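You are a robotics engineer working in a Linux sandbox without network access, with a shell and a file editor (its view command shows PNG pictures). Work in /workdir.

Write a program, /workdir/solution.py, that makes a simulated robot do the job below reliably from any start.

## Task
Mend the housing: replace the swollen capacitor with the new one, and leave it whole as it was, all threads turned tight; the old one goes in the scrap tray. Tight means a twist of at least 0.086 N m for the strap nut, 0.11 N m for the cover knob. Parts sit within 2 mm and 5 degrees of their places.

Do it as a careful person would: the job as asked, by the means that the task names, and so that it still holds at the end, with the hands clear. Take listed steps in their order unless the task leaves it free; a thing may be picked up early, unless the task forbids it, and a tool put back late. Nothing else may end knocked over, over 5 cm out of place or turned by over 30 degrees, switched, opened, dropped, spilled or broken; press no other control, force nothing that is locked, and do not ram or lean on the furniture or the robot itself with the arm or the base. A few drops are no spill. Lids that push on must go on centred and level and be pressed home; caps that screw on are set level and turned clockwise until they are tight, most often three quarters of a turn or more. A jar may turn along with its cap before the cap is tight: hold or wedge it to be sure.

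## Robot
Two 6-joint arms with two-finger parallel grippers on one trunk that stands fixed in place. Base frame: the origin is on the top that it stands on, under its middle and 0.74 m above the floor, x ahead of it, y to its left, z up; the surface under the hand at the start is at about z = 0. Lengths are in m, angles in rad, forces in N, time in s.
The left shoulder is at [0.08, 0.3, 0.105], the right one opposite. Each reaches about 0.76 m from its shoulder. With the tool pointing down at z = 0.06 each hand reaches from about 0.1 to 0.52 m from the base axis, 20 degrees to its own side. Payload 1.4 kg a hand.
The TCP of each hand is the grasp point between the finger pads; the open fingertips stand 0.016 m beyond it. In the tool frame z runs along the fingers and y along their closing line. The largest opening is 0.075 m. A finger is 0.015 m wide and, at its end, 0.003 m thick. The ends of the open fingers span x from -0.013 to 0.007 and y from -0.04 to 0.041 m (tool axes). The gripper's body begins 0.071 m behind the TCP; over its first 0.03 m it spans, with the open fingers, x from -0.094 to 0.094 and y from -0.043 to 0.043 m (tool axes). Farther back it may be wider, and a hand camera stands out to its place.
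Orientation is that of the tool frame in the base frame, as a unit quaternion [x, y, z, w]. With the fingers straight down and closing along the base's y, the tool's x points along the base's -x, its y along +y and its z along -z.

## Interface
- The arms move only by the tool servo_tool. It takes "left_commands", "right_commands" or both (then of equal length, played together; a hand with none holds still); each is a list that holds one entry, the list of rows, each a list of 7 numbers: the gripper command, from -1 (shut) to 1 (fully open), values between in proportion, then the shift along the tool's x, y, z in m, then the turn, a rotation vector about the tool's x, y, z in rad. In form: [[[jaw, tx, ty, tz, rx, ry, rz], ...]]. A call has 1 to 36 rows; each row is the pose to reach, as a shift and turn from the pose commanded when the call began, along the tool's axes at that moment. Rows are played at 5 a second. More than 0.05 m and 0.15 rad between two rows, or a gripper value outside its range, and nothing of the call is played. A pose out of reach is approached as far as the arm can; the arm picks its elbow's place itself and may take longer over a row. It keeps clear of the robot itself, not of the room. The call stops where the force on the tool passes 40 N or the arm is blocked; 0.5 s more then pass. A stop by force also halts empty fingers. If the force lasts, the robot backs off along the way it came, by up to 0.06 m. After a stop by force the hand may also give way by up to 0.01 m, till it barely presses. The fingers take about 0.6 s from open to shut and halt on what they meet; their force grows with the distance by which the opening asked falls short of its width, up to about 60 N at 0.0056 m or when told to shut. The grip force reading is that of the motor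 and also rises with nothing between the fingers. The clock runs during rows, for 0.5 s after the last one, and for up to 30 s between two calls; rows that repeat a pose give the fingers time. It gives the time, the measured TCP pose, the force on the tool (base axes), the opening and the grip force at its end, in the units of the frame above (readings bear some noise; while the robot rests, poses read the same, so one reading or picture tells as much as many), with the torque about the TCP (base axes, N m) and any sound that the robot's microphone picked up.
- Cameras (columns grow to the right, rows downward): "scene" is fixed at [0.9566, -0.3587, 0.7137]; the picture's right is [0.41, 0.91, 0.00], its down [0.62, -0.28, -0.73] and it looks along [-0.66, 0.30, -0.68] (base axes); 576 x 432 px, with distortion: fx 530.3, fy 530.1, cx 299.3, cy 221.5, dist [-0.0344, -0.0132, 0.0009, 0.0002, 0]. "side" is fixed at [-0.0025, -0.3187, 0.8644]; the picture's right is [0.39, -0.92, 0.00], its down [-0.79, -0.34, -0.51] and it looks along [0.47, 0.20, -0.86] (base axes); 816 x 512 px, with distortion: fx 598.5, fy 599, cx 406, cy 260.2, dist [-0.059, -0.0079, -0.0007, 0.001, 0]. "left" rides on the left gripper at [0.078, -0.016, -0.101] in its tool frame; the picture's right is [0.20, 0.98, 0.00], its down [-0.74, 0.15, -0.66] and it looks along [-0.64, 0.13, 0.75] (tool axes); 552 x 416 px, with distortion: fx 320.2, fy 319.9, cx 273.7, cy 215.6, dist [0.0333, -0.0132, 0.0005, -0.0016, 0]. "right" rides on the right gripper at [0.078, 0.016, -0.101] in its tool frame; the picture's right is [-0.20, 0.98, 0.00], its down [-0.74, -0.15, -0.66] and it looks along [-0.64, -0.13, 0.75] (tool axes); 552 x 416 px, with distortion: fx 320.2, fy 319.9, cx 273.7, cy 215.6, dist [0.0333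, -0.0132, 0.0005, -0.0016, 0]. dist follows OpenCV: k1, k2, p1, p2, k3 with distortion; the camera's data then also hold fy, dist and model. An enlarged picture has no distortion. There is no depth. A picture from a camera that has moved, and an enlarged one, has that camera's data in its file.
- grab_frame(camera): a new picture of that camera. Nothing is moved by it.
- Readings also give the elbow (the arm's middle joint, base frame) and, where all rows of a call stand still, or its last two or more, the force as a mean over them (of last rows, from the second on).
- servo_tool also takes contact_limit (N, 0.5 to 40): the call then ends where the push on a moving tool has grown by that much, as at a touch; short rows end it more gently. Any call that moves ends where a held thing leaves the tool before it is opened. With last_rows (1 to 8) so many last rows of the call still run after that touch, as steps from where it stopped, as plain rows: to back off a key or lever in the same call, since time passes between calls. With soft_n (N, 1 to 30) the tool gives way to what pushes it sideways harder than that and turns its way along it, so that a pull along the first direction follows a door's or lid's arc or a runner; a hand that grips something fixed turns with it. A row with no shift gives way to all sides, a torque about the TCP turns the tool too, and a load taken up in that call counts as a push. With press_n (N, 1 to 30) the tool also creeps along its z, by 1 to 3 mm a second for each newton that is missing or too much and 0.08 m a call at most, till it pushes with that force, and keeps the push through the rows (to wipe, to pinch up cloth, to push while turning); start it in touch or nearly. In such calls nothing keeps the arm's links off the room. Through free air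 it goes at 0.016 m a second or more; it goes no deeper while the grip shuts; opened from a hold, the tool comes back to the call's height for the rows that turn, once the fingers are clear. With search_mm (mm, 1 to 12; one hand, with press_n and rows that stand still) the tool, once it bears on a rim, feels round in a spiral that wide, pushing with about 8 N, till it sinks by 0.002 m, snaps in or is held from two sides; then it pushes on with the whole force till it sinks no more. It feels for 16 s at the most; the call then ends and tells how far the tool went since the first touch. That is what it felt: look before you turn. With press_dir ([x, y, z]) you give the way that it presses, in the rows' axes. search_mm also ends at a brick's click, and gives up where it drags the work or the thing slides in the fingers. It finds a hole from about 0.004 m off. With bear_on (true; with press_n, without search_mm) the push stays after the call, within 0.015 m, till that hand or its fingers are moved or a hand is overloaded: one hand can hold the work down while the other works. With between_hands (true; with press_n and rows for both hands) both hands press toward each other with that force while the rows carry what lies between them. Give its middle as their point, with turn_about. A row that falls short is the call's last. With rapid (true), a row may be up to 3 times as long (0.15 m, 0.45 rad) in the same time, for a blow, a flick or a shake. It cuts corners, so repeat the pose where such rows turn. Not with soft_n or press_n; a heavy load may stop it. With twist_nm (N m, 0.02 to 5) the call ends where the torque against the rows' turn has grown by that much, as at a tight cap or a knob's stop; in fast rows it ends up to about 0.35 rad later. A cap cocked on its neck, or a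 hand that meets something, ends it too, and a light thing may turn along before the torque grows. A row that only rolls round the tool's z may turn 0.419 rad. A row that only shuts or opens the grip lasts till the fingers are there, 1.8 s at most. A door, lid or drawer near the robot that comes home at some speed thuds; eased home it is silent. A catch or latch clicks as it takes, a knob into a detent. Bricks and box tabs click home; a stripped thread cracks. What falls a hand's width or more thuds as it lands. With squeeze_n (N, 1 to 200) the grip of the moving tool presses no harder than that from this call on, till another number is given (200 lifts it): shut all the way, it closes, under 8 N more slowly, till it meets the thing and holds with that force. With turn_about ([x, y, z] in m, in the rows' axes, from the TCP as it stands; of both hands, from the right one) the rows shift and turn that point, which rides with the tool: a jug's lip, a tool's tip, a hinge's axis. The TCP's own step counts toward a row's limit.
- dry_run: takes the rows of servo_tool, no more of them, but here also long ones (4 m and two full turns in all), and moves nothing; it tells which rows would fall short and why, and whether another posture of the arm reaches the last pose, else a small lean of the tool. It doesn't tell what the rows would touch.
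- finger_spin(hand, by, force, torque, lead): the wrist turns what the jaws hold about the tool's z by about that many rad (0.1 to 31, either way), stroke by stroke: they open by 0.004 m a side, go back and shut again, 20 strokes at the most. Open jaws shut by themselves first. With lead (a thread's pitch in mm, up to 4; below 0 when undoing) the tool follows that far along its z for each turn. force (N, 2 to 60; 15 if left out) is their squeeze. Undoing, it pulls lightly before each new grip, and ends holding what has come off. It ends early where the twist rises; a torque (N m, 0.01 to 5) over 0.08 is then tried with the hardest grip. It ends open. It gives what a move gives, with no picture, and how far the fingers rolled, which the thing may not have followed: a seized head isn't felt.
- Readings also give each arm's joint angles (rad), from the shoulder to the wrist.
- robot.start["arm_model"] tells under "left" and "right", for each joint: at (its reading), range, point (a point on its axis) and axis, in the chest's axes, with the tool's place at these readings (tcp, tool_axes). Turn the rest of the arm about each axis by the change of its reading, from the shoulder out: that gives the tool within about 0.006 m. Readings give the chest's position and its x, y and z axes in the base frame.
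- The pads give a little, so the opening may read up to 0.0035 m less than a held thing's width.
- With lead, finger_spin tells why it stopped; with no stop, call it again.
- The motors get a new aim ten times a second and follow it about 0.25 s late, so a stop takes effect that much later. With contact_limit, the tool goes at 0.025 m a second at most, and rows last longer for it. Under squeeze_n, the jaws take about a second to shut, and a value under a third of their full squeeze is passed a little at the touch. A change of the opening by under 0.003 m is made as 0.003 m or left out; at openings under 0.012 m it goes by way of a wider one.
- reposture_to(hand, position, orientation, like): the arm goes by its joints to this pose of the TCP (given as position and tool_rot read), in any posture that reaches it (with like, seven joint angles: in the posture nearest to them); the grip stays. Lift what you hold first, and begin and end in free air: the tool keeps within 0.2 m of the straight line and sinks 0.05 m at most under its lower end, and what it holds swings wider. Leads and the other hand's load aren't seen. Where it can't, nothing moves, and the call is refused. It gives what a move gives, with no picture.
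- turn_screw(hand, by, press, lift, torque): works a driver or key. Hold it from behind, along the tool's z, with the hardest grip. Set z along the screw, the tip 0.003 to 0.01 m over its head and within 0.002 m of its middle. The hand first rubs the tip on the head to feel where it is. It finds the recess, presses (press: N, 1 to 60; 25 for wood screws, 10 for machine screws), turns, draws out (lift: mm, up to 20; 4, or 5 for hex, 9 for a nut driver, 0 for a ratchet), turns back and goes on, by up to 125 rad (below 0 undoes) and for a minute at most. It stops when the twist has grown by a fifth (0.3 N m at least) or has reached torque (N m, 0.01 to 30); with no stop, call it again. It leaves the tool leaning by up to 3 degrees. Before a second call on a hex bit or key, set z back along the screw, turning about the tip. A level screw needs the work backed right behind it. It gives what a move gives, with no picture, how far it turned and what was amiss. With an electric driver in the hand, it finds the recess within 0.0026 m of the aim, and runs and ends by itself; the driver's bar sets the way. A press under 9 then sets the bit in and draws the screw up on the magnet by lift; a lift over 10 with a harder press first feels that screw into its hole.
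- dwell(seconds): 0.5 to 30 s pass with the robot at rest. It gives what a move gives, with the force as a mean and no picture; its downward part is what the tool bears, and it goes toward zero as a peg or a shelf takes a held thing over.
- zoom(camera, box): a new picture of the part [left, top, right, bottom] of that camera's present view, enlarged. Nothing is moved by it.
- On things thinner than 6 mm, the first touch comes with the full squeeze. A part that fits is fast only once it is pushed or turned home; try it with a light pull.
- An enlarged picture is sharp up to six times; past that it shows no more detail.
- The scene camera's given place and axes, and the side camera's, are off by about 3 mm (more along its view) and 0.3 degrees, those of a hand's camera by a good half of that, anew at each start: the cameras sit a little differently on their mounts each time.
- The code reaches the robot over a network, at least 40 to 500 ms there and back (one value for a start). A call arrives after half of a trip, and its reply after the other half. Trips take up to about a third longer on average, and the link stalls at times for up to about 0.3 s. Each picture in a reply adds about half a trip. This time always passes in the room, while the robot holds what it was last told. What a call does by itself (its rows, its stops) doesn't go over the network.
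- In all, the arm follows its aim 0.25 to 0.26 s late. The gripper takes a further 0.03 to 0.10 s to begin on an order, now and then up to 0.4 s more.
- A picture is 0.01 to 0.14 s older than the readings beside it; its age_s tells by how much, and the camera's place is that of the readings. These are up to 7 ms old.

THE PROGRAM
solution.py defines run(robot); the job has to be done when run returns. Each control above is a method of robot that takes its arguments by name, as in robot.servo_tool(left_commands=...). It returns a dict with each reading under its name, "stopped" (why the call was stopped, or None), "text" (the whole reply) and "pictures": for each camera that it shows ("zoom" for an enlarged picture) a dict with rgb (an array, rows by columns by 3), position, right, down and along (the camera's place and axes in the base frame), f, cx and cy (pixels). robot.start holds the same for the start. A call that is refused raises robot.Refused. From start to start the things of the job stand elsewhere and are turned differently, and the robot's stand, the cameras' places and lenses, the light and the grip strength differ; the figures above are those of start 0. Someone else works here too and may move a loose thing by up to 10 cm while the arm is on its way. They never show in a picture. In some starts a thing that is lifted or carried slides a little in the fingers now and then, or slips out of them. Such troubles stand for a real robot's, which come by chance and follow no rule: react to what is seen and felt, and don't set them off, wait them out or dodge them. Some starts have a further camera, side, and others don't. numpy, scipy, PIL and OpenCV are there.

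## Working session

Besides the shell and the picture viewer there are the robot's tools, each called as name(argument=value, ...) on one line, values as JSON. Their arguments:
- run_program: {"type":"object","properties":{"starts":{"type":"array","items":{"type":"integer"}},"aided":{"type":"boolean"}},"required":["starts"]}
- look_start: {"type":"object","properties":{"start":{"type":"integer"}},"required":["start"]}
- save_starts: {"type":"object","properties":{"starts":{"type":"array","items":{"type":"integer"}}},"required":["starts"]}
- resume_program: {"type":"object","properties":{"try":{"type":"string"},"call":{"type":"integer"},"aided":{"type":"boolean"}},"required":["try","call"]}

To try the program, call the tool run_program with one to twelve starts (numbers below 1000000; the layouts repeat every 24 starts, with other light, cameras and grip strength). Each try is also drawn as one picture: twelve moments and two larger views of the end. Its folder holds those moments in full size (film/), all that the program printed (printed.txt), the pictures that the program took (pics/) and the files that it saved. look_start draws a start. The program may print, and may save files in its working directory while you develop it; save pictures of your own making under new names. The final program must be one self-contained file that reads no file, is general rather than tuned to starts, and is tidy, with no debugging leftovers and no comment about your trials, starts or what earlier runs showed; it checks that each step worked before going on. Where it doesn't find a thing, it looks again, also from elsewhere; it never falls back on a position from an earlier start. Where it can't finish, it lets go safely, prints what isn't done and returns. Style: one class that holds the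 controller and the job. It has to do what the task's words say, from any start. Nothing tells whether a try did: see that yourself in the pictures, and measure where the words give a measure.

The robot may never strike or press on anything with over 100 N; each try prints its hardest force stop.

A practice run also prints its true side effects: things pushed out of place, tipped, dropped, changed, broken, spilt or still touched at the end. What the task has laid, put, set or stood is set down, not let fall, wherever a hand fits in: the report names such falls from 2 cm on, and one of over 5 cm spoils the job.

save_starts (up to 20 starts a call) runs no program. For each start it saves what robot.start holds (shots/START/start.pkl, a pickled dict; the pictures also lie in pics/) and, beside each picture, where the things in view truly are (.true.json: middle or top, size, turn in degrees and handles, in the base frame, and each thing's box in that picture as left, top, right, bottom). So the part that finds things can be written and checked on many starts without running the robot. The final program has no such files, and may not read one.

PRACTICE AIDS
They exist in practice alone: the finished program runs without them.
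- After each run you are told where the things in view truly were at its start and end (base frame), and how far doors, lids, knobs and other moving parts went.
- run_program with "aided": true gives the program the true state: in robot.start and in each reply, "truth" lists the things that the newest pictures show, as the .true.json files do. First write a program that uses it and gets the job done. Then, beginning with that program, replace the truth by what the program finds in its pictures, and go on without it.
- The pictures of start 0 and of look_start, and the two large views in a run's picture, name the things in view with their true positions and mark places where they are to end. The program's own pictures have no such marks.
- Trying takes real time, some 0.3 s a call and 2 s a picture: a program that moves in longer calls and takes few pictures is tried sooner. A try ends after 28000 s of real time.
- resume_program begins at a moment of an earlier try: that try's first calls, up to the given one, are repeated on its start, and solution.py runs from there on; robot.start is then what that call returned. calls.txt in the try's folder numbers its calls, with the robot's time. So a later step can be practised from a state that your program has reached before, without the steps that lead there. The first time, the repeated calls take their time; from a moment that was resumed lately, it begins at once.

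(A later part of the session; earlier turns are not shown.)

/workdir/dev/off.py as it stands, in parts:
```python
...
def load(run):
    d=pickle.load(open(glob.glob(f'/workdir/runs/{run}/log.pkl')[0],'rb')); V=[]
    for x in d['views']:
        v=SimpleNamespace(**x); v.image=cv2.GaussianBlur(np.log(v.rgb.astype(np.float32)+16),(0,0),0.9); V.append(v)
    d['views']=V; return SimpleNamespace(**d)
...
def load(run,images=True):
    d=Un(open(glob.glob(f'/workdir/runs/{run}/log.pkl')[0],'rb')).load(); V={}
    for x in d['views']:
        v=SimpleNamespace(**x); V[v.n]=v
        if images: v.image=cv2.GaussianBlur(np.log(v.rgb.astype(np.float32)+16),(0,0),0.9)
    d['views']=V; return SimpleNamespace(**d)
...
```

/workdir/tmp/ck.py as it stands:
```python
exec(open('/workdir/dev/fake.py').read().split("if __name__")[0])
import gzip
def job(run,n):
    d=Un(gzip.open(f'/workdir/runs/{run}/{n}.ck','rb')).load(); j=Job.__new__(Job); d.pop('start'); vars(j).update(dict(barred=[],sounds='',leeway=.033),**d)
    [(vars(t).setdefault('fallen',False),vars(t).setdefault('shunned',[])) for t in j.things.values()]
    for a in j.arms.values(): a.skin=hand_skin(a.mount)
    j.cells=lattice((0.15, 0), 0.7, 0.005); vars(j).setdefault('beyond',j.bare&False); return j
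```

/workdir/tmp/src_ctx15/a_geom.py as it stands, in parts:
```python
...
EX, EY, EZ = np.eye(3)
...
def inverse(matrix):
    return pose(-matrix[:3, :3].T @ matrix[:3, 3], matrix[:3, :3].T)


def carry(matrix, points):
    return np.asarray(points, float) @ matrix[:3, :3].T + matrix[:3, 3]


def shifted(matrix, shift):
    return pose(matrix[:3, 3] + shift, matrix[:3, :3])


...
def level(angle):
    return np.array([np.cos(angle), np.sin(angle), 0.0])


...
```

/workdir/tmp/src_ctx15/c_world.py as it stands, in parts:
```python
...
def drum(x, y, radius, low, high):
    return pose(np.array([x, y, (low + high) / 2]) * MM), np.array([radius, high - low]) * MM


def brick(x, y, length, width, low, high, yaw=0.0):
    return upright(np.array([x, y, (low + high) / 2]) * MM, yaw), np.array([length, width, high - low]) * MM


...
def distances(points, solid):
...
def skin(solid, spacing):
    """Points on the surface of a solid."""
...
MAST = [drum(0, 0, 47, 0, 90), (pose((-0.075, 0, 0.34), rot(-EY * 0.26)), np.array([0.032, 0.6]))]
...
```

```bash
cd /workdir && cat src/e_control.py
```

```text
# ------------------------------------------------------------------ the job

class Unfinished(Exception):
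    """The job cannot go on."""


class Mishap(Exception):
    """A step went wrong and may be tried again."""


# What the readings miss, and where the housing stands: the joints' offsets, ripple and play, the shift and tilt of the arm's
# foot, the shift of the hand off its roll axis, the turn of its camera about the fingertips, and the housing's x, y and yaw.
BEND, FOOT, HAND, CAMERA, SITE = slice(0, 19), slice(19, 24), slice(24, 27), slice(27, 30), slice(30, 33)
FIX_DOUBT = np.r_[np.r_[1.2, 1.2, 1.2, 2, 2, 3, [0.25] * 12, 0.05] * DEG, [5 * MM] * 3, [0.7 * DEG] * 2,
                  MM, MM, 0.3 * MM, [0.2 * DEG] * 3, 4 * MM, 4 * MM, 0.05]
FLEX = np.array([0, 0.05, 0.12, 0.33, 1.1, 0]) * DEG  # how far each joint gives for each N m
PLAY = np.array([-0.12, 0, 0, 0, 0, 0]) * DEG  # how far each joint stays behind its motor
SLACK = np.array([3.5, 6.5, 9, 5.5, 2, 4]) * 1e-3  # how far each joint trails its command
STRETCHED = 0.9  # the angle of the elbow under which the arm is slow to settle
ROLLS = np.array([0, 0.5, -0.5, 1, -1, 1.3, -1.3, 1.55, -1.55, 1.8, -1.8])  # yaws of the hand from the outward direction
WIDE = 0.075
FAR = 0.68  # the distance from the arm's base beyond which the fingers do not get well round a thing
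HOVER = 0.024  # the height over a part of the housing at which the hand arrives and leaves
# Steps round a seat that has been missed, in ever other directions and slowly widening.
PROBES = [(1 + count / 12) * level(2.4 * count) for count in range(13)]


class Job:
    def __init__(self, robot):
        self.robot = robot
        self.reading = robot.start
        self.arms = {side: self.read_arm(side) for side in ("left", "right")}
        self.arm = self.arms["right"]
        self.things = {}
        self.held = None
        self.sightings = []
        self.reserved = {}
        self.barred = []  # postures in which taking or leaving a thing has just failed
        self.sounds = ""
        self.cells = lattice((0.15, 0), 0.7, 0.005)
        self.bare, self.beyond = np.zeros((2, len(self.cells)), bool)
        self.yaw_known = False
        self.leeway = 0.033  # how far the board may still be moved

    # -------------------------------------------------------------- readings

    def read_arm(self, side):
        start = self.robot.start
        model = start["arm_model"][side]
        chest = pose(start["chest position"], np.array(start["chest axes"], float).T)
        limits = np.array(model["range"])[JOINTS]
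        tool = pose(model["tcp"], Rotation.from_matrix(np.array(model["tool_axes"]).T).as_matrix())
        arm = SimpleNamespace(side=side, at=np.array(model["at"])[JOINTS], low=limits[:, 0], high=limits[:, 1],
                              points=carry(chest, np.array(model["point"])[JOINTS]), tool=chest @ tool,
                              axes=unit(np.array(model["axis"])[JOINTS]) @ chest[:3, :3].T, lens=make_view(start["pictures"][side]),
                              lens_shift=np.zeros(3), jaw=1.0, sense=0.0, lead=np.zeros(6), guess=0 * FIX_DOUBT, fix=0 * FIX_DOUBT)
        arm.mount = inverse(self.read_pose(arm)) @ arm.lens.pose
        arm.skin = hand_skin(arm.mount)
        return arm

    def receive(self, reading):
        self.reading = reading
        self.sounds += str(reading.get("heard", ""))

    def value(self, name, arm=None):
        return np.asarray(self.reading[f"{(arm or self.arm).side}_{name}"], float)

    def joints(self, arm=None):
        return self.value("joint angles", arm)[JOINTS]

    def gap(self):
        return float(self.value("finger_gap"))

    def read_pose(self, arm=None):
        arm = arm or self.arm
        return pose(self.value("position", arm), chain(arm, self.joints(arm))[0][:3, :3])

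    def fine_joints(self):
        """The joint readings, refined by the finer reading of the hand's position."""
        q = self.joints()
        tool, points, axes = chain(self.arm, q)
        return q + np.linalg.pinv(jacobian(tool[:3, 3], points, axes)[:3], 0.05) @ (self.value("position") - tool[:3, 3])

    def bending(self, q, sense):
        """How the corrections of the joints act on their angles."""
        return np.c_[np.eye(6), np.diag(np.sin(2 * q)), np.diag(np.cos(2 * q)), np.eye(6)[0] * sense]

    def true_arm(self, q, sense=None):
        """The arm's model with the corrections that hold near this posture."""
        arm, sense = self.arm, self.arm.sense if sense is None else sense
        error = FLEX * gravity_torques(*chain(arm, q)) + PLAY * sense + self.bending(q, sense) @ arm.fix[BEND]
        foot = nudged(pose(arm.points[0]), np.r_[arm.fix[FOOT], 0]) @ pose(-arm.points[0])
        return SimpleNamespace(at=arm.at - error, points=carry(foot, arm.points), axes=arm.axes @ foot[:3, :3].T,
                               tool=foot @ arm.tool @ pose(arm.fix[HAND]), low=arm.low, high=arm.high)

    def true_chain(self, q, sense=None):
        return chain(self.true_arm(q, sense), q)

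    def true_pose(self, q, read, sense):
        return self.true_chain(q, sense)[0] @ inverse(chain(self.arm, q)[0]) @ read

    def tool(self):
        """Where the hand truly is, as far as is known."""
        return self.true_pose(self.joints(), self.read_pose(), self.arm.sense)

    def camera_mount(self):
        return pose(TIP, rot(self.arm.fix[CAMERA])) @ pose(self.arm.lens_shift - TIP) @ self.arm.mount

    def housing(self):
        x, y, yaw = self.arm.fix[SITE]
        return upright((x, y, 0), yaw)

    def outward(self, point):
        return heading(point - self.arm.points[0])

    def hand_yaw(self):
        tool = self.tool()
        out = self.outward(tool[:3, 3])
        return out + wrap(facing(tool) - out)

    def reach(self, points, arm=None):
        """How far points lie from the arm's base, seen from above."""
        return np.linalg.norm((points - (arm or self.arm).points[0])[..., :2], axis=-1)

    def joints_for(self, goal, near=None, margin=0.04):
        """The joint readings at which the hand truly is at goal, or None."""
        arm, q = self.arm, near
        if near is None:
            out, q = self.outward(goal[:3, 3]), arm.at.copy()
            q[0] += arm.axes[0, 2] * wrap(out - self.outward(arm.tool[:3, 3]))
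            q[5] += np.sign(arm.axes[5, 2]) * wrap(facing(goal) - out)
            if not arm.low[5] - 0.5 < q[5] < arm.high[5] + 0.5:
                return None
        for _ in range(2):
            q = solve_joints(self.true_arm(q), goal, q, margin)
            if q is None:
                break
        return q

    # -------------------------------------------------------------- learning the arm's errors

    def note(self, view, place, information, flat=False):
        """Take a sighting of the housing, or of something flat on the table, into the arm's corrections."""
        turn = np.kron(np.eye(2), view.pose[:3, :3])
        self.sightings.append(SimpleNamespace(q=view.q, sense=view.sense, read=view.read, flat=flat,
                                              seen=inverse(view.pose) @ place, information=turn.T @ information @ turn))
        self.calibrate(view.q)
        self.place_view(view)
        return view.pose @ self.sightings[-1].seen

    def calibrate(self, near):
        """Fit the corrections to all sightings, trusting most the recent ones from postures like this one."""
        arm = self.arm
        for _ in range(3):
            normal = np.diag(1 / FIX_DOUBT ** 2)
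            target = normal @ (arm.guess - arm.fix)
            for age, sighting in enumerate(self.sightings[::-1]):
                tool, points, axes = self.true_chain(sighting.q, sighting.sense)
                tool = tool @ inverse(chain(arm, sighting.q)[0]) @ sighting.read
                camera = tool @ self.camera_mount()
                place = camera @ sighting.seen
                by_joints = jacobian(place[:3, 3], points, axes)
                by_turn = jacobian(place[:3, 3], carry(tool, TIP), tool[:3, :3].T)
                by_tilt = jacobian(place[:3, 3], points[:1], np.eye(3)[:2])
                rates = np.c_[by_joints @ self.bending(sighting.q, sighting.sense), np.eye(6)[:, :3], by_tilt,
                              np.eye(6)[:, :3] @ tool[:3, :3], by_turn, -np.eye(6)[:, [0, 1, 5]] * (not sighting.flat)]
                turn = np.kron(np.eye(2), camera[:3, :3])
                spread = np.linalg.inv(turn @ sighting.information @ turn.T + 1e-3 * np.eye(6))
                slack = (0.01 + min(0.09, 0.3 * np.abs(sighting.q - near).max() + 0.02 * age)) * DEG
                doubt = [1, 1, 0.7 * MM, 0.5 * DEG, 0.5 * DEG, 10] if sighting.flat else [0.1 * MM] * 3 + [0.1 * DEG] * 3
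                weight = np.linalg.inv(spread + by_joints @ by_joints.T * slack ** 2 + np.diag(doubt) ** 2)
                error = difference(flattened(place) if sighting.flat else self.housing(), place)
                sighting.misfit = error @ weight @ error
                weight /= 1 + sighting.misfit / 60
                normal += rates.T @ weight @ rates
                target += rates.T @ weight @ error
            arm.fix += np.linalg.solve(normal, target)

    def move_housing(self, place):
        """Take it that the housing now stands at this place, and keep what its sightings have taught."""
        place = flattened(place)
        change = inverse(self.housing()) @ place
        for sighting in self.sightings:
            if not sighting.flat:
                sighting.seen = sighting.seen @ change
        step = np.r_[place[:2, 3], heading(place[:3, 0])] - self.arm.fix[SITE]
        self.arm.guess[SITE] += step
        self.arm.fix[SITE] += step

    # -------------------------------------------------------------- moving

    def command(self, rows, bound=False, **options):
        """Play rows, and keep track of how far each joint's command leads the joint; bound: something holds the hand."""
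        arm, before = self.arm, self.fine_joints()
        aim = chain(arm, before + arm.lead)[0] @ pose(rows[-1][1:4], rot(rows[-1][4:]))
        self.receive(self.robot.servo_tool(**{f"{arm.side}_commands": [rows]}, **options))
        stopped = self.reading["stopped"]
        aimed = None if stopped else solve_joints(arm, aim, self.joints(), -0.1)
        if not stopped and (aimed is None or aimed[2] < STRETCHED or not bound and (np.abs(aimed - self.joints()) > SLACK + 0.02).any()):
            self.come_to_rest()
        elif stopped and self.held:
            self.receive(self.robot.dwell(seconds=1.5))
        after = self.fine_joints()
        arm.sense = float(np.clip(arm.sense + (after[0] - before[0]) / 0.003, -1, 1))
        arm.lead = np.zeros(6) if aimed is None else aimed - after
        if not bound:
            arm.lead = np.clip(arm.lead, -SLACK, SLACK)
        if self.held and self.gap() < 0.75 * min(self.held.width, self.held.kind.size.min()):
            name = self.held.name
            self.lose(self.held)
            raise Mishap(f"the {name} slipped out of the fingers")
        if stopped and "twist_nm" not in options:
            raise Mishap(f"a move was cut short: {stopped}")
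        return stopped

    def come_to_rest(self):
        for _ in range(6):
            before = self.value("position")
            self.receive(self.robot.dwell(seconds=0.5))
            if np.linalg.norm(self.value("position") - before) < 0.8 * MM:
                break

    def play(self, path, jaw=None, **options):
        """Move through these joint readings, taking up the joints' slack, after setting the jaw if that is given."""
        arm, rows, stopped = self.arm, [], None
        last, lead, poses = self.fine_joints(), np.clip(arm.lead, -SLACK, SLACK), []
        for q in path:
            lead, last = np.clip(lead + 1.5 * (q - last), -SLACK, SLACK), q
            poses.append(chain(arm, np.clip(q + lead, arm.low, arm.high))[0])
        if jaw is not None:
            arm.jaw, rows = jaw, [[jaw, 0, 0, 0, 0, 0, 0]]
        while (poses or rows) and not stopped:
            origin, last, turn = inverse(chain(arm, self.fine_joints() + arm.lead)[0]), np.eye(4), np.zeros(3)
            while poses:
                step = difference(origin @ poses[0], last)
                count = int(max(np.linalg.norm(step[:3]) / 0.048, np.linalg.norm(step[3:]) / (0.44 if "rapid" in options else 0.148))) + 1
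                if len(rows) + count > 36:
                    break
                for k in range(count):
                    row = nudged(last, step * (k + 1) / count)
                    turn = unwound(rotvec(row), turn)
                    rows.append([arm.jaw, *row[:3, 3].tolist(), *turn.tolist()])
                last = origin @ poses.pop(0)
            stopped, rows = self.command(rows, **options), []
        return stopped

    def straight(self, goal, pace=0.03, start=None, near=None, margin=0.005):
        """Joint readings along a straight line to goal, or None where the arm cannot follow it."""
        start, near = (self.tool(), self.joints()) if start is None else (start, near)
        step = difference(goal, start)
        count = int(max(np.linalg.norm(step[:3]) / pace, np.linalg.norm(step[3:]) / min(0.13, 20 * pace))) + 1
        path = []
        for k in range(count):
            near = self.joints_for(nudged(start, step * (k + 1) / count), near, margin)
            if near is None:
                return None
            path.append(near)
        return path

    def slide(self, goal, pace=0.02, **options):
        path = self.straight(goal, pace)
        if path is None:
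            raise Mishap("a place is out of the arm's reach")
        return self.play(path, **options)

    def follow(self, poses, **options):
        """Move through poses that lie close together."""
        q, path = self.joints(), []
        for goal in poses:
            q = self.joints_for(goal, q, 0.005)
            if q is None:
                raise Mishap("a place is out of the arm's reach")
            path.append(q)
        return self.play(path, **options)

    def draw_back(self, shift):
        """Move the hand as much of this shift as the arm can, or else straight up."""
        shifts = (share * way for way in (shift, np.linalg.norm(shift) * EZ) for share in (1, 0.8, 0.6, 0.3))
        self.play(next(filter(None, (self.straight(shifted(self.tool(), way), 0.01) for way in shifts)), []))

    def rise(self, height):
        self.draw_back(height * EZ)

    def off(self, goal, below=0.0):
        """How far the fingertips are from where this pose has them, or from up to this much below that."""
        error = carry(self.tool(), TIP) - carry(goal, TIP)
        return np.linalg.norm(error - np.clip(error[2], -below, 0) * EZ)

    def settle(self, goal, tolerance=0.5 * MM, tries=3):
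        """Creep to goal until the hand rests within tolerance of it."""
        for _ in range(tries):
            error = difference(goal, self.tool())
            if np.linalg.norm(error[:3]) + 0.03 * np.linalg.norm(error[3:]) < tolerance:
                break
            self.slide(goal, 0.01)

    def sweep(self, q0, q1):
        """Joint readings in even steps from one posture to another."""
        fine = [chain(self.arm, q0 + (q1 - q0) * share)[0] for share in np.linspace(0, 1, 9)]
        steps = np.array([difference(b, a) for a, b in zip(fine, fine[1:])])
        length = max(np.linalg.norm(steps[:, :3], axis=1).max() / 0.04, np.linalg.norm(steps[:, 3:], axis=1).max() / 0.13)
        count = int(max(8 * length, np.abs(q1 - q0).max() / 0.16)) + 1
        return [q0 + (q1 - q0) * (k + 1) / count for k in range(count)]

    def set_jaw(self, opening=None, **options):
        """Open the fingers to this width, or shut them."""
        self.play([], jaw_for(opening), **options)
```

```bash
cd /workdir && cat > tmp/pf.py <<'E'
exec(open('/workdir/tmp/ck.py').read())
import re,pickle,collections
np.set_printoptions(precision=1,suppress=True,linewidth=170)
out,arms=pickle.load(open('runs/063_start171/probe.pkl','rb'))
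from types import SimpleNamespace
S=[];why=collections.Counter()
for o in out:
    t=o['text']; m=re.search(r'short: row ([\d, ]+) \(row (\d+): ([^;]*);',t)
    if not m: why['none '+t[:40]]+=1; continue
    rows=list(map(int,m.group(1).split(','))); k=35
    if 35 not in rows: why['no35']+=1; continue
    while k-1 in rows: k-=1
    first=rows[0]==k
    if k<=4: why['all']+=1; continue
    why[m.group(3) if first else 'unk']+=1
    sh=re.search(r'short by ([\d.]+) m',t)
    o['k']=k-3; o['why']=m.group(3) if first else None; o['short']=float(sh.group(1)) if first else None; S.append(o)
print(why)
pickle.dump(S,open('tmp/pf.pkl','wb'))
for side in ('left',):
    a=SimpleNamespace(**arms[side]); base=a.points[0]*(1,1,0); print(base,a.points)
    for o in sorted([o for o in S if o['side']==side and o['why'] and 'body' in o['why']],key=lambda o:(round(o['lean'],1),o['roll']))[::3]:
        P=o['P'][o['k']]; pts=carry(P,a.skin[:,:3]+a.skin[:,3:]*EY*o['g']/2); D=distances(pts,drum(base[0]*1e3,base[1]*1e3,68,0,160))
        print('o %.1f lean %.2f roll %5.2f z %.3f g %.2f r %.0f short %.0f'%(o['o'],o['lean'],o['roll'],o['z'],o['g'],(0.30-0.0075*o['k'])*1e3,o['short']*1e3),'cl %.0f'%(D.min()*1e3),carry(inverse(P),pts[D.argmin()])*1e3,'z %.0f'%(pts[D.argmin(),2]*1e3))
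E
python3 tmp/pf.py
```

```text
Counter({"the arm would meet the robot's body": 572, 'all': 102, 'unk': 84, 'joint 6 at its end (1 is at the shoulder)': 31, 'joint 4 at its end (1 is at the shoulder)': 6, 'joint 4, 6 at its end (1 is at the shoulder)': 4, "the arm can't take that pose from this posture": 1})
[0.1 0.3 0. ] [[0.1 0.3 0.1]
 [0.1 0.3 0.1]
 [0.2 0.3 0.3]
 [0.4 0.3 0.4]
 [0.5 0.3 0.3]
 [0.4 0.3 0.2]]
o 0.2 lean 0.00 roll -1.76 z 0.030 g 0.07 r 128 short 9 cl -2 [-24.7 -59.5 -62. ] z 104
o -0.0 lean 0.00 roll -1.51 z 0.060 g 0.02 r 120 short 4 cl 9 [  8.  -43.  -80.7] z 153
o -0.9 lean 0.00 roll -1.18 z 0.008 g 0.02 r 135 short 9 cl 25 [  8. -43. -90.] z 110
o 0.5 lean 0.00 roll -0.92 z 0.060 g 0.02 r 105 short 6 cl 1 [  8.  -43.  -80.7] z 153
o 0.2 lean 0.00 roll -0.45 z 0.090 g 0.05 r 90 short 6 cl 6 [  7.  -39.6 -32. ] z 134
o -0.6 lean 0.00 roll -0.38 z 0.060 g 0.07 r 128 short 7 cl 4 [ 89.1  -5.9 -91.8] z 164
o -0.9 lean 0.00 roll -0.07 z 0.008 g 0.02 r 158 short 9 cl -17 [ 105.7   -9.3 -111.4] z 131
o -1.0 lean 0.00 roll  0.16 z 0.090 g 0.07 r 68 short 9 cl -3 [  7.   37.5 -26. ] z 128
o -1.5 lean 0.00 roll  0.60 z 0.060 g 0.07 r 120 short 10 cl 7 [ 89.1  -5.9 -91.8] z 164
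o 0.1 lean 0.00 roll  0.97 z 0.090 g 0.02 r 98 short 10 cl 0 [  7.  32. -56.] z 158
o 0.5 lean 0.00 roll  1.21 z 0.015 g 0.05 r 120 short 8 cl 6 [  7.  47. -62.] z 89
o -0.6 lean 0.00 roll  1.45 z 0.060 g 0.07 r 120 short 5 cl -8 [  7.   59.5 -62. ] z 134
o -1.1 lean 0.10 roll -1.72 z 0.015 g 0.02 r 158 short 5 cl 45 [-31. -43. -62.] z 92
o -0.7 lean 0.09 roll -1.53 z 0.090 g 0.05 r 105 short 8 cl -9 [  7. -47. -50.] z 151
o -1.4 lean 0.11 roll -1.32 z 0.090 g 0.05 r 105 short 10 cl -10 [  7.  -44.7 -44. ] z 145
o 0.4 lean 0.08 roll -1.00 z 0.060 g 0.02 r 112 short 6 cl 1 [  8.  -43.  -80.7] z 152
o -0.9 lean 0.08 roll -0.80 z 0.015 g 0.02 r 135 short 10 cl -4 [  94.9  -33.7 -104.9] z 124
o -0.8 lean 0.11 roll -0.54 z 0.090 g 0.07 r 82 short 8 cl -10 [  7.  -44.1 -44. ] z 145
o -0.4 lean 0.10 roll -0.22 z 0.060 g 0.05 r 150 short 8 cl -6 [ 89.1  -5.9 -91.8] z 154
o -0.9 lean 0.10 roll -0.07 z 0.090 g 0.02 r 112 short 8 cl 24 [ 89.1  -5.9 -91.8] z 184
o 0.4 lean 0.11 roll  0.26 z 0.030 g 0.05 r 128 short 11 cl -25 [ 100.2   -8.2 -104.9] z 135
o 0.6 lean 0.09 roll  0.46 z 0.060 g 0.05 r 90 short 11 cl -5 [ 89.1  -5.9 -91.8] z 155
o -1.2 lean 0.09 roll  0.63 z 0.015 g 0.02 r 90 short 10 cl -13 [  69.8   -1.9 -108.8] z 129
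o -0.0 lean 0.11 roll  0.95 z 0.030 g 0.02 r 112 short 10 cl -1 [  8.  43. -90.] z 131
o -0.6 lean 0.10 roll  1.24 z 0.015 g 0.07 r 128 short 6 cl -1 [  7.   59.5 -62. ] z 88
o -1.2 lean 0.09 roll  1.49 z 0.090 g 0.07 r 105 short 9 cl -18 [  7.   54.5 -38. ] z 139
o 0.5 lean 0.10 roll  1.67 z 0.060 g 0.02 r 120 short 4 cl 8 [-18.  43. -62.] z 135
o -0.0 lean 0.21 roll -1.77 z 0.008 g 0.07 r 128 short 8 cl -3 [-40.5 -59.5 -56. ] z 83
o 0.5 lean 0.17 roll -1.62 z 0.060 g 0.02 r 120 short 4 cl 9 [-18. -43. -62.] z 136
o -0.0 lean 0.20 roll -1.37 z 0.015 g 0.02 r 128 short 6 cl 14 [  8.  -43.  -80.7] z 104
o 0.2 lean 0.20 roll -1.31 z 0.030 g 0.02 r 128 short 9 cl 12 [  8. -43. -90.] z 128
o -0.3 lean 0.22 roll -1.08 z 0.015 g 0.05 r 128 short 6 cl 7 [  7. -47. -62.] z 86
o 0.3 lean 0.18 roll -0.91 z 0.090 g 0.02 r 105 short 4 cl 0 [  7. -32. -56.] z 156
o -1.3 lean 0.21 roll -0.57 z 0.015 g 0.02 r 158 short 6 cl -17 [ 100.5  -34.8 -111.4] z 114
o -0.8 lean 0.17 roll -0.33 z 0.008 g 0.02 r 180 short 4 cl -12 [ 100.5  -34.8 -111.4] z 113
o 0.4 lean 0.24 roll -0.26 z 0.030 g 0.07 r 180 short 9 cl -20 [ 100.5  -34.8 -111.4] z 126
o -1.2 lean 0.20 roll  0.07 z 0.030 g 0.05 r 172 short 7 cl -19 [ 105.7   -9.3 -111.4] z 129
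o 0.1 lean 0.20 roll  0.11 z 0.090 g 0.02 r 98 short 4 cl 7 [  8.    6.1 -62. ] z 161
o -1.2 lean 0.21 roll  0.34 z 0.090 g 0.02 r 75 short 4 cl -16 [  7.   23.2 -44. ] z 143
o -1.3 lean 0.17 roll  0.73 z 0.090 g 0.02 r 90 short 10 cl -10 [  7.  32. -50.] z 150
o 0.5 lean 0.19 roll  1.03 z 0.008 g 0.05 r 120 short 11 cl 1 [  8.  43. -90.] z 107
o -0.9 lean 0.25 roll  1.30 z 0.030 g 0.02 r 128 short 10 cl 12 [  8.  43. -90.] z 127
o 0.1 lean 0.25 roll  1.50 z 0.090 g 0.02 r 112 short 4 cl 3 [ -5.  43. -62.] z 163
o -1.3 lean 0.18 roll  1.62 z 0.015 g 0.07 r 158 short 7 cl 30 [-16.8  59.5 -50. ] z 79
o -0.5 lean 0.18 roll  1.71 z 0.030 g 0.05 r 128 short 7 cl 11 [-32.6  47.  -62. ] z 109
o -0.2 lean 0.28 roll -1.64 z 0.060 g 0.07 r 120 short 5 cl -8 [-24.7 -59.5 -50. ] z 126
o -0.3 lean 0.32 roll -1.49 z 0.008 g 0.07 r 128 short 5 cl -0 [ -8.8 -59.5 -50. ] z 70
o 0.4 lean 0.31 roll -1.16 z 0.030 g 0.07 r 135 short 4 cl 1 [  7.  -59.5 -62. ] z 98
o 0.0 lean 0.27 roll -1.00 z 0.090 g 0.02 r 105 short 9 cl -3 [  7. -32. -56.] z 154
o -1.4 lean 0.33 roll -0.62 z 0.030 g 0.05 r 150 short 9 cl -14 [  94.9  -33.7 -104.9] z 110
o -0.4 lean 0.26 roll -0.50 z 0.015 g 0.07 r 172 short 7 cl -15 [ 100.5  -34.8 -111.4] z 108
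o -0.5 lean 0.28 roll -0.27 z 0.090 g 0.07 r 142 short 7 cl 5 [ 89.1  -5.9 -91.8] z 165
o 0.3 lean 0.33 roll  0.18 z 0.008 g 0.02 r 180 short 7 cl -12 [ 105.7   -9.3 -111.4] z 91
o -0.5 lean 0.30 roll  0.62 z 0.090 g 0.02 r 90 short 5 cl -13 [  7.   29.7 -44. ] z 141
o -1.4 lean 0.30 roll  0.75 z 0.030 g 0.07 r 135 short 4 cl 9 [  7.   59.5 -62. ] z 99
o -0.8 lean 0.27 roll  0.92 z 0.030 g 0.07 r 128 short 5 cl -2 [  7.   59.5 -62. ] z 99
o 0.3 lean 0.28 roll  1.01 z 0.060 g 0.07 r 120 short 8 cl -12 [  7.   59.5 -62. ] z 129
o -1.1 lean 0.30 roll  1.60 z 0.015 g 0.07 r 150 short 11 cl 22 [-24.7  59.5 -56. ] z 87
o 0.5 lean 0.43 roll -1.50 z 0.090 g 0.07 r 112 short 4 cl -13 [ -0.9 -59.5 -50. ] z 147
o -0.1 lean 0.40 roll -1.13 z 0.090 g 0.07 r 112 short 7 cl -19 [  7.  -57.2 -44. ] z 139
o 0.3 lean 0.40 roll -0.33 z 0.030 g 0.05 r 195 short 10 cl -16 [ 100.5  -34.8 -111.4] z 104
o -0.0 lean 0.42 roll  0.90 z 0.015 g 0.07 r 128 short 10 cl -9 [  7.   59.5 -62. ] z 80
o -0.2 lean 0.47 roll -1.29 z 0.015 g 0.05 r 128 short 8 cl 8 [  7. -47. -50.] z 67
o -0.3 lean 0.48 roll -0.98 z 0.015 g 0.07 r 135 short 4 cl -5 [  7.  -59.5 -62. ] z 77
o -0.3 lean 0.54 roll -0.63 z 0.060 g 0.02 r 142 short 10 cl -14 [ 83.8 -31.4 -91.8] z 106
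o 0.1 lean 0.54 roll -0.57 z 0.060 g 0.07 r 165 short 4 cl -13 [ 100.5  -34.8 -111.4] z 113
o -0.9 lean 0.54 roll -0.40 z 0.030 g 0.02 r 202 short 4 cl -10 [ 100.5  -34.8 -111.4] z 84
o -0.8 lean 0.52 roll  0.22 z 0.030 g 0.02 r 188 short 8 cl -10 [ 105.7   -9.3 -111.4] z 84
o -0.3 lean 0.48 roll  0.46 z 0.030 g 0.02 r 128 short 11 cl -10 [  69.8   -1.9 -108.8] z 105
o -0.9 lean 0.46 roll  0.67 z 0.090 g 0.07 r 90 short 9 cl -26 [  7.   54.5 -38. ] z 132
o -0.3 lean 0.47 roll  1.07 z 0.008 g 0.07 r 128 short 11 cl -11 [  7.   59.5 -62. ] z 71
o -0.6 lean 0.50 roll  1.21 z 0.090 g 0.07 r 112 short 8 cl -19 [  7.   57.2 -44. ] z 136
o -0.8 lean 0.57 roll -1.10 z 0.030 g 0.05 r 135 short 10 cl 7 [  7. -47. -62.] z 89
o 0.6 lean 0.59 roll -0.87 z 0.060 g 0.07 r 135 short 7 cl -9 [  7.  -59.5 -62. ] z 118
o -0.8 lean 0.59 roll -0.65 z 0.060 g 0.02 r 142 short 4 cl -11 [ 83.8 -31.4 -91.8] z 99
o -0.2 lean 0.62 roll -0.15 z 0.008 g 0.02 r 202 short 8 cl -23 [ 102.2  -26.3 -111.4] z 49
o -0.1 lean 0.58 roll  0.66 z 0.060 g 0.07 r 120 short 7 cl -19 [  8.   43.  -80.7] z 133
o -0.2 lean 0.63 roll  1.40 z 0.060 g 0.07 r 120 short 10 cl -9 [-24.7  59.5 -56. ] z 129
o -1.4 lean 0.68 roll -1.17 z 0.030 g 0.05 r 158 short 11 cl 31 [  7. -47. -62.] z 83
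o -0.7 lean 0.66 roll -0.87 z 0.015 g 0.02 r 128 short 7 cl -12 [  8. -43. -90.] z 91
o 0.3 lean 0.69 roll -0.31 z 0.015 g 0.05 r 202 short 5 cl -22 [ 100.5  -34.8 -111.4] z 46
o -0.4 lean 0.73 roll -0.01 z 0.008 g 0.02 r 202 short 9 cl -26 [ 105.7   -9.3 -111.4] z 29
o -0.9 lean 0.67 roll  0.08 z 0.008 g 0.02 r 248 short 4 cl 24 [ 105.7   -9.3 -111.4] z 39
o -0.7 lean 0.69 roll  0.56 z 0.090 g 0.05 r 105 short 9 cl -23 [  7.  47. -50.] z 134
o 0.1 lean 0.72 roll  1.02 z 0.060 g 0.02 r 135 short 9 cl 4 [  8.  43. -90.] z 131
o 0.2 lean 0.71 roll  1.30 z 0.008 g 0.07 r 128 short 5 cl -5 [ -8.8  59.5 -50. ] z 61
o 0.1 lean 0.82 roll -0.59 z 0.008 g 0.07 r 188 short 10 cl 2 [ 100.5  -34.8 -111.4] z 18
o -1.3 lean 0.83 roll -0.37 z 0.008 g 0.07 r 218 short 9 cl -6 [ 100.5  -34.8 -111.4] z 16
o -1.1 lean 0.82 roll  0.31 z 0.060 g 0.02 r 180 short 4 cl -7 [  86.5   -5.3 -128.4] z 93
o -1.0 lean 0.76 roll  0.63 z 0.030 g 0.05 r 135 short 5 cl -19 [  8.  43. -90.] z 98
o 0.4 lean 0.76 roll  1.09 z 0.060 g 0.05 r 135 short 9 cl 5 [  7.  47. -62.] z 109
o -0.7 lean 0.90 roll -0.53 z 0.090 g 0.05 r 188 short 9 cl -8 [ 100.5  -34.8 -111.4] z 88
o -1.2 lean 0.88 roll -0.18 z 0.015 g 0.05 r 255 short 5 cl 24 [  81.2  -30.8 -128.5] z 41
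o 0.1 lean 0.87 roll  0.35 z 0.060 g 0.07 r 165 short 6 cl -8 [  75.4   -3.1 -115.3] z 84
o -0.9 lean 0.96 roll -0.30 z 0.008 g 0.07 r 188 short 9 cl -23 [  70.1  -28.5 -115.4] z 23
```

```bash
cd /workdir && cat > tmp/pf2.py <<'E'
exec(open('/workdir/tmp/ck.py').read())
import re,pickle,collections
np.set_printoptions(precision=0,suppress=True,linewidth=170)
out,arms=pickle.load(open('runs/063_start171/probe.pkl','rb'));S=pickle.load(open('tmp/pf.pkl','rb'))
from types import SimpleNamespace
R=[]
for o in S:
    if not(o['why'] and 'body' in o['why']): continue
    a=SimpleNamespace(**arms[o['side']]); base=a.points[0]*(1,1,0)
    P=o['P'][o['k']]; P=shifted(P,o['short']*level(o['o'])); pts=carry(P,a.skin[:,:3]+a.skin[:,3:]*EY*o['g']/2); x,y,_=base*1e3
    sol=[drum(x,y,68,0,160),brick(x,y,80,200,0,12)]+[(p,s+.015) for p,s in MAST]
    D=[distances(pts,s) for s in sol]; m=min(d.min() for d in D)
    R.append((m,o,D,P,pts,base))
R.sort(key=lambda r:-r[0]); print(np.percentile([r[0]*1e3 for r in R],[0,10,25,50,75,90,95,100]))
for m,o,D,P,pts,base in R[:150:3]:
    print(o['side'][0],'o %.1f lean %.2f roll %5.2f z %.3f g %.2f r %.0f'%(o['o'],o['lean'],o['roll'],o['z'],o['g'],(0.30-0.0075*o['k']+o['short'])*1e3),np.array([d.min() for d in D])*1e3,carry(inverse(P),pts[D[0].argmin()])*1e3,(pts[D[0].argmin()]-base)*1e3)
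E
python3 tmp/pf2.py
```

```text
[-31. -15. -10.  -2.  10.  20.  25.  47.]
r o 1.4 lean 0.88 roll  1.06 z 0.015 g 0.02 r 188 [53. 47. 71. 89.] [  8.  43. -90.] [ 67. 101.  74.]
l o -1.5 lean 0.49 roll -1.11 z 0.030 g 0.02 r 168 [41. 53. 44. 55.] [  8. -43. -90.] [  43. -100.  116.]
l o -0.9 lean 0.79 roll  1.05 z 0.008 g 0.02 r 174 [40. 39. 45. 62.] [  8.  43. -90.] [  25. -105.   74.]
r o 1.5 lean 0.19 roll  1.41 z 0.060 g 0.05 r 155 [38. 50. 42. 36.] [  7.  47. -62.] [ 22. 104. 131.]
l o -0.9 lean 0.00 roll -1.18 z 0.008 g 0.02 r 144 [34. 37. 81. 97.] [  8. -43. -90.] [ 59. -83. 110.]
r o 1.0 lean 0.00 roll  1.78 z 0.008 g 0.05 r 169 [50. 32. 55. 70.] [-33.  47. -62.] [ 48. 108.  82.]
r o 0.6 lean 0.55 roll -0.40 z 0.008 g 0.07 r 212 [ 31.  40. 136. 150.] [  92.    6. -123.] [32. 94. 75.]
l o -1.1 lean 0.45 roll  1.50 z 0.060 g 0.02 r 142 [31. 47. 40. 43.] [-31.  43. -81.] [ 32. -93. 157.]
r o -0.4 lean 0.00 roll  0.25 z 0.090 g 0.02 r 106 [ 27.  90. 264. 263.] [  8.  31. -62.] [ 94.  -5. 164.]
r o -0.5 lean 0.09 roll  0.28 z 0.090 g 0.02 r 112 [ 25.  88. 263. 264.] [  8.  31. -62.] [ 91. -22. 163.]
r o 1.2 lean 0.77 roll  0.74 z 0.015 g 0.05 r 186 [25. 40. 80. 98.] [  94.   33. -106.] [90. 26. 34.]
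l o -1.1 lean 0.09 roll  1.30 z 0.008 g 0.02 r 146 [33. 24. 59. 73.] [  8.  43. -90.] [ 42. -92. 109.]
l o -1.0 lean 0.19 roll -1.54 z 0.030 g 0.05 r 148 [32. 23. 69. 90.] [ -9. -47. -56.] [ 55. -84.  98.]
r o -0.5 lean 0.48 roll -1.36 z 0.030 g 0.02 r 136 [ 23.  65. 267. 283.] [ -5. -43. -62.] [ 86. -28.  98.]
r o 0.2 lean 0.24 roll  1.39 z 0.030 g 0.02 r 136 [ 22.  82. 189. 209.] [  8.  43. -62.] [ 90.  -0. 100.]
r o -0.6 lean 0.17 roll  1.74 z 0.008 g 0.02 r 134 [ 22.  56. 264. 281.] [-31.  43. -62.] [ 81. -39.  86.]
l o -1.2 lean 0.21 roll -0.94 z 0.015 g 0.07 r 162 [31. 22. 51. 69.] [ 89. -33. -98.] [ 92. -37. 104.]
l o -0.2 lean 0.24 roll -1.35 z 0.030 g 0.02 r 136 [ 21.  82. 191. 212.] [  8. -43. -81.] [ 89.   4. 118.]
l o 0.5 lean 0.08 roll -1.65 z 0.015 g 0.02 r 132 [ 21.  63. 251. 268.] [-18. -43. -81.] [ 82.  34. 109.]
r o 0.5 lean 0.08 roll  1.36 z 0.030 g 0.02 r 134 [ 20.  67. 140. 160.] [  8.  43. -90.] [ 82.  33. 131.]
l o -1.5 lean 0.32 roll  0.95 z 0.060 g 0.02 r 145 [19. 52. 78. 90.] [  8.  43. -90.] [  1. -87. 155.]
r o -0.4 lean 0.30 roll  1.18 z 0.030 g 0.02 r 139 [ 19.  75. 284. 304.] [  8.  43. -90.] [ 71. -50. 125.]
l o 0.6 lean 0.17 roll  1.70 z 0.030 g 0.05 r 134 [ 18.  50. 298. 315.] [-33.  47. -62.] [ 65.  57. 108.]
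r o 1.2 lean 0.19 roll -1.24 z 0.008 g 0.05 r 156 [37. 18. 54. 68.] [  7. -47. -62.] [37. 98. 79.]
l o 0.5 lean 0.26 roll -1.47 z 0.030 g 0.05 r 134 [ 18.  53. 267. 286.] [ -1. -47. -50.] [70. 49. 90.]
r o 0.1 lean 0.53 roll  1.46 z 0.030 g 0.05 r 134 [ 18.  66. 215. 235.] [-25.  47. -62.] [ 86.  -0. 106.]
r o 0.1 lean 0.32 roll -1.59 z 0.008 g 0.05 r 132 [ 17.  60. 173. 190.] [-25. -47. -56.] [85.  9. 80.]
l o -1.2 lean 0.70 roll -0.16 z 0.030 g 0.07 r 245 [17. 42. 52. 74.] [ 102.  -26. -111.] [ 32. -79.  59.]
l o -1.2 lean 0.10 roll -0.91 z 0.060 g 0.07 r 148 [17. 45. 60. 70.] [ 89. -33. -98.] [ 77. -37. 160.]
r o 0.3 lean 0.31 roll  1.74 z 0.030 g 0.05 r 134 [ 17.  63. 186. 206.] [-48.  47. -62.] [ 76.  37. 115.]
l o -0.3 lean 0.18 roll  1.33 z 0.008 g 0.05 r 134 [ 16.  59. 140. 161.] [  7.  47. -62.] [ 79. -31.  79.]
r o -0.0 lean 0.00 roll -1.34 z 0.015 g 0.05 r 131 [ 16.  62. 207. 227.] [  7. -47. -62.] [84. -5. 89.]
r o 0.7 lean 0.57 roll -1.45 z 0.060 g 0.02 r 127 [15. 60. 50. 70.] [-31. -43. -62.] [ 56.  62. 139.]
r o 0.4 lean 0.75 roll -0.57 z 0.008 g 0.02 r 194 [ 39.  14. 126. 140.] [ -30.  -29. -150.] [ 88.  62. 147.]
l o 0.5 lean 0.00 roll  1.21 z 0.015 g 0.05 r 128 [ 14.  41. 267. 288.] [  7.  47. -62.] [66. 49. 89.]
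r o 1.5 lean 0.50 roll  0.77 z 0.030 g 0.05 r 162 [14. 41. 53. 67.] [ 89.  32. -99.] [73. 38. 85.]
r o -0.1 lean 0.33 roll -1.14 z 0.008 g 0.05 r 136 [ 14.  62. 176. 194.] [  7. -47. -62.] [82.  0. 76.]
l o -1.4 lean 0.30 roll  0.75 z 0.030 g 0.07 r 139 [13. 13. 63. 83.] [  7.  60. -62.] [ 39. -71.  99.]
r o 0.1 lean 0.26 roll -1.10 z 0.008 g 0.05 r 134 [ 13.  62. 154. 173.] [  7. -47. -62.] [80.  8. 78.]
r o 0.5 lean 0.00 roll -1.25 z 0.008 g 0.05 r 127 [ 13.  45. 129. 148.] [  7. -47. -62.] [73. 33. 82.]
l o -0.7 lean 0.00 roll -1.63 z 0.060 g 0.02 r 123 [ 12.  61. 114. 135.] [ -5. -43. -81.] [ 61. -52. 153.]
r o 0.9 lean 0.19 roll  1.14 z 0.060 g 0.05 r 132 [ 12.  46. 102. 117.] [  7.  47. -62.] [ 48.  64. 131.]
l o 0.1 lean 0.72 roll  1.02 z 0.060 g 0.02 r 144 [ 12.  84. 156. 172.] [  8.  43. -90.] [ 73. -33. 131.]
r o 0.2 lean 0.20 roll  1.38 z 0.060 g 0.05 r 129 [ 12.  73. 182. 202.] [  7.  47. -62.] [ 80.   2. 131.]
l o -0.9 lean 0.21 roll  1.30 z 0.060 g 0.05 r 130 [11. 50. 88. 88.] [  7.  47. -62.] [ 43. -67. 131.]
l o -1.4 lean 0.91 roll -0.66 z 0.030 g 0.02 r 184 [11. 32. 84. 99.] [ 100.  -35. -111.] [ 76. -22.  26.]
r o -0.5 lean 0.09 roll  1.20 z 0.060 g 0.02 r 125 [ 11.  72. 280. 301.] [  8.  43. -90.] [ 70. -36. 161.]
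r o 0.8 lean 0.00 roll  0.47 z 0.090 g 0.05 r 96 [ 10.  74. 120. 136.] [  8.  43. -62.] [ 24.  74. 164.]
l o 0.2 lean 0.64 roll -0.94 z 0.008 g 0.07 r 155 [ 10.  28. 268. 287.] [  7. -59. -62.] [75. 21. 63.]
l o 0.3 lean 0.64 roll -0.96 z 0.030 g 0.05 r 145 [ 10.  50. 289. 308.] [  8. -43. -90.] [ 58.  52. 107.]
```

View /workdir/start0/pics/000_scene.png

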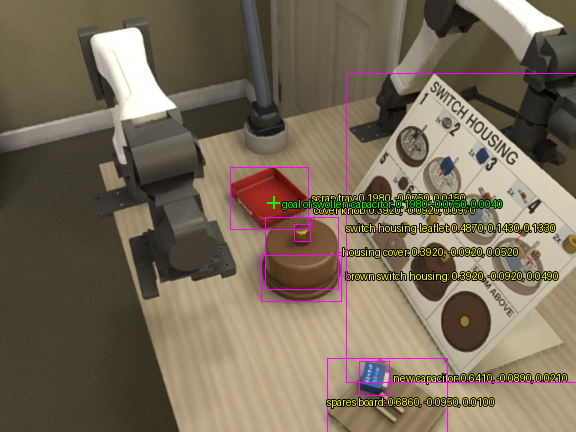

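```bash
cd /workdir && sed -i "s/\*EY\*o\['g'\]\/2/*EY*0.075\/2/" tmp/pf2.py && sed -i 's/R\[:150:3\]/R[:90:3]/' tmp/pf2.py && python3 tmp/pf2.py
```

```text
[-31. -16. -11.  -5.   3.  11.  19.  36.]
r o 0.8 lean 0.56 roll -0.32 z 0.008 g 0.02 r 231 [ 36.  39. 127. 141.] [ 105.    8. -112.] [ 22. 101.  57.]
r o 1.3 lean 0.42 roll  0.88 z 0.008 g 0.02 r 174 [35. 32. 50. 70.] [ 89.  32. -99.] [94. 42. 73.]
l o -1.4 lean 0.68 roll -1.17 z 0.030 g 0.05 r 168 [29. 32. 66. 82.] [  7. -60. -62.] [ 42. -87.  83.]
r o 0.5 lean 0.64 roll -0.48 z 0.008 g 0.07 r 208 [ 36.  28. 130. 143.] [  86.    4. -129.] [ 29. 100.  69.]
l o -1.4 lean 0.41 roll -0.95 z 0.015 g 0.02 r 172 [35. 34. 26. 46.] [  7. -59. -62.] [   7. -103.   80.]
r o -0.5 lean 0.09 roll  0.28 z 0.090 g 0.02 r 112 [ 25.  84. 263. 264.] [  8.  31. -62.] [ 91. -22. 163.]
r o 1.2 lean 0.77 roll  0.74 z 0.015 g 0.05 r 186 [25. 37. 79. 96.] [  94.   33. -106.] [90. 26. 34.]
r o 1.4 lean 0.28 roll  1.58 z 0.060 g 0.02 r 152 [24. 43. 51. 48.] [-25.  59. -62.] [ 18.  90. 138.]
r o -0.2 lean 0.09 roll  0.32 z 0.090 g 0.07 r 110 [ 22.  92. 244. 263.] [  8.  31. -62.] [ 90.   9. 163.]
l o -1.2 lean 0.21 roll -0.94 z 0.015 g 0.07 r 162 [31. 22. 51. 69.] [ 89. -33. -98.] [ 92. -37. 104.]
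r o -0.2 lean 0.76 roll  0.65 z 0.030 g 0.05 r 199 [ 18.  36. 294. 309.] [ 100.   34. -112.] [ 39. -77.  51.]
l o -1.2 lean 0.70 roll -0.16 z 0.030 g 0.07 r 245 [17. 42. 52. 74.] [ 102.  -26. -111.] [ 32. -79.  59.]
l o -1.1 lean 0.24 roll -1.74 z 0.015 g 0.02 r 158 [28. 16. 54. 75.] [-41. -59. -50.] [ 35. -90.  85.]
l o -1.1 lean 0.45 roll  1.50 z 0.060 g 0.02 r 142 [14. 41. 40. 43.] [-25.  59. -62.] [ 29. -77. 137.]
r o 1.5 lean 0.50 roll  0.77 z 0.030 g 0.05 r 162 [14. 34. 53. 69.] [ 89.  32. -99.] [73. 38. 85.]
l o -1.3 lean 0.00 roll  1.31 z 0.008 g 0.05 r 160 [33. 13. 55. 65.] [  7.  60. -62.] [ 36. -95.  82.]
l o -1.5 lean 0.32 roll  0.95 z 0.060 g 0.02 r 145 [12. 43. 57. 73.] [  7.  60. -62.] [ 17. -78. 128.]
l o -1.1 lean 0.09 roll  1.30 z 0.008 g 0.02 r 146 [18. 11. 59. 73.] [  7.  60. -62.] [ 42. -75.  81.]
l o 0.2 lean 0.00 roll -0.45 z 0.090 g 0.05 r 96 [ 11.  83. 237. 255.] [  8. -43. -62.] [ 75. -23. 164.]
l o -1.1 lean 0.30 roll  1.60 z 0.015 g 0.07 r 161 [33. 13. 11. 30.] [-25.  60. -50.] [ 49. -89.  82.]
r o 0.8 lean 0.00 roll  0.47 z 0.090 g 0.05 r 96 [ 10.  74. 111. 125.] [  8.  43. -62.] [ 24.  74. 164.]
r o -0.5 lean 0.69 roll  1.33 z 0.008 g 0.02 r 140 [  9.  32. 283. 302.] [ -9.  60. -50.] [ 56. -53.  61.]
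r o 1.0 lean 0.27 roll -0.04 z 0.090 g 0.07 r 138 [  8.  79. 116. 129.] [ 89.   5. -92.] [  5.  26. 168.]
l o 0.6 lean 0.00 roll  1.69 z 0.015 g 0.07 r 136 [  7.  32. 294. 309.] [-17.  60. -62.] [57. 48. 89.]
r o 0.5 lean 0.45 roll  1.33 z 0.030 g 0.07 r 138 [  6.  46. 164. 184.] [ -1.  60. -62.] [72. 18. 97.]
l o -0.5 lean 0.18 roll  1.58 z 0.008 g 0.05 r 134 [  6.  37. 116. 137.] [-17.  60. -62.] [ 67. -32.  84.]
l o -0.0 lean 0.09 roll  1.59 z 0.015 g 0.07 r 134 [  6.  52. 211. 232.] [ -9.  60. -62.] [74. -1. 89.]
l o -1.2 lean 0.28 roll  1.20 z 0.060 g 0.05 r 139 [ 6. 42. 77. 91.] [  7.  60. -62.] [ 20. -71. 129.]
r o 0.2 lean 0.24 roll  1.39 z 0.030 g 0.02 r 136 [  6.  55. 176. 196.] [  7.  60. -62.] [ 74.   1. 100.]
l o 0.2 lean 0.20 roll -1.31 z 0.030 g 0.02 r 136 [  6.  57. 227. 247.] [  7. -59. -62.] [ 71.  20. 101.]
```

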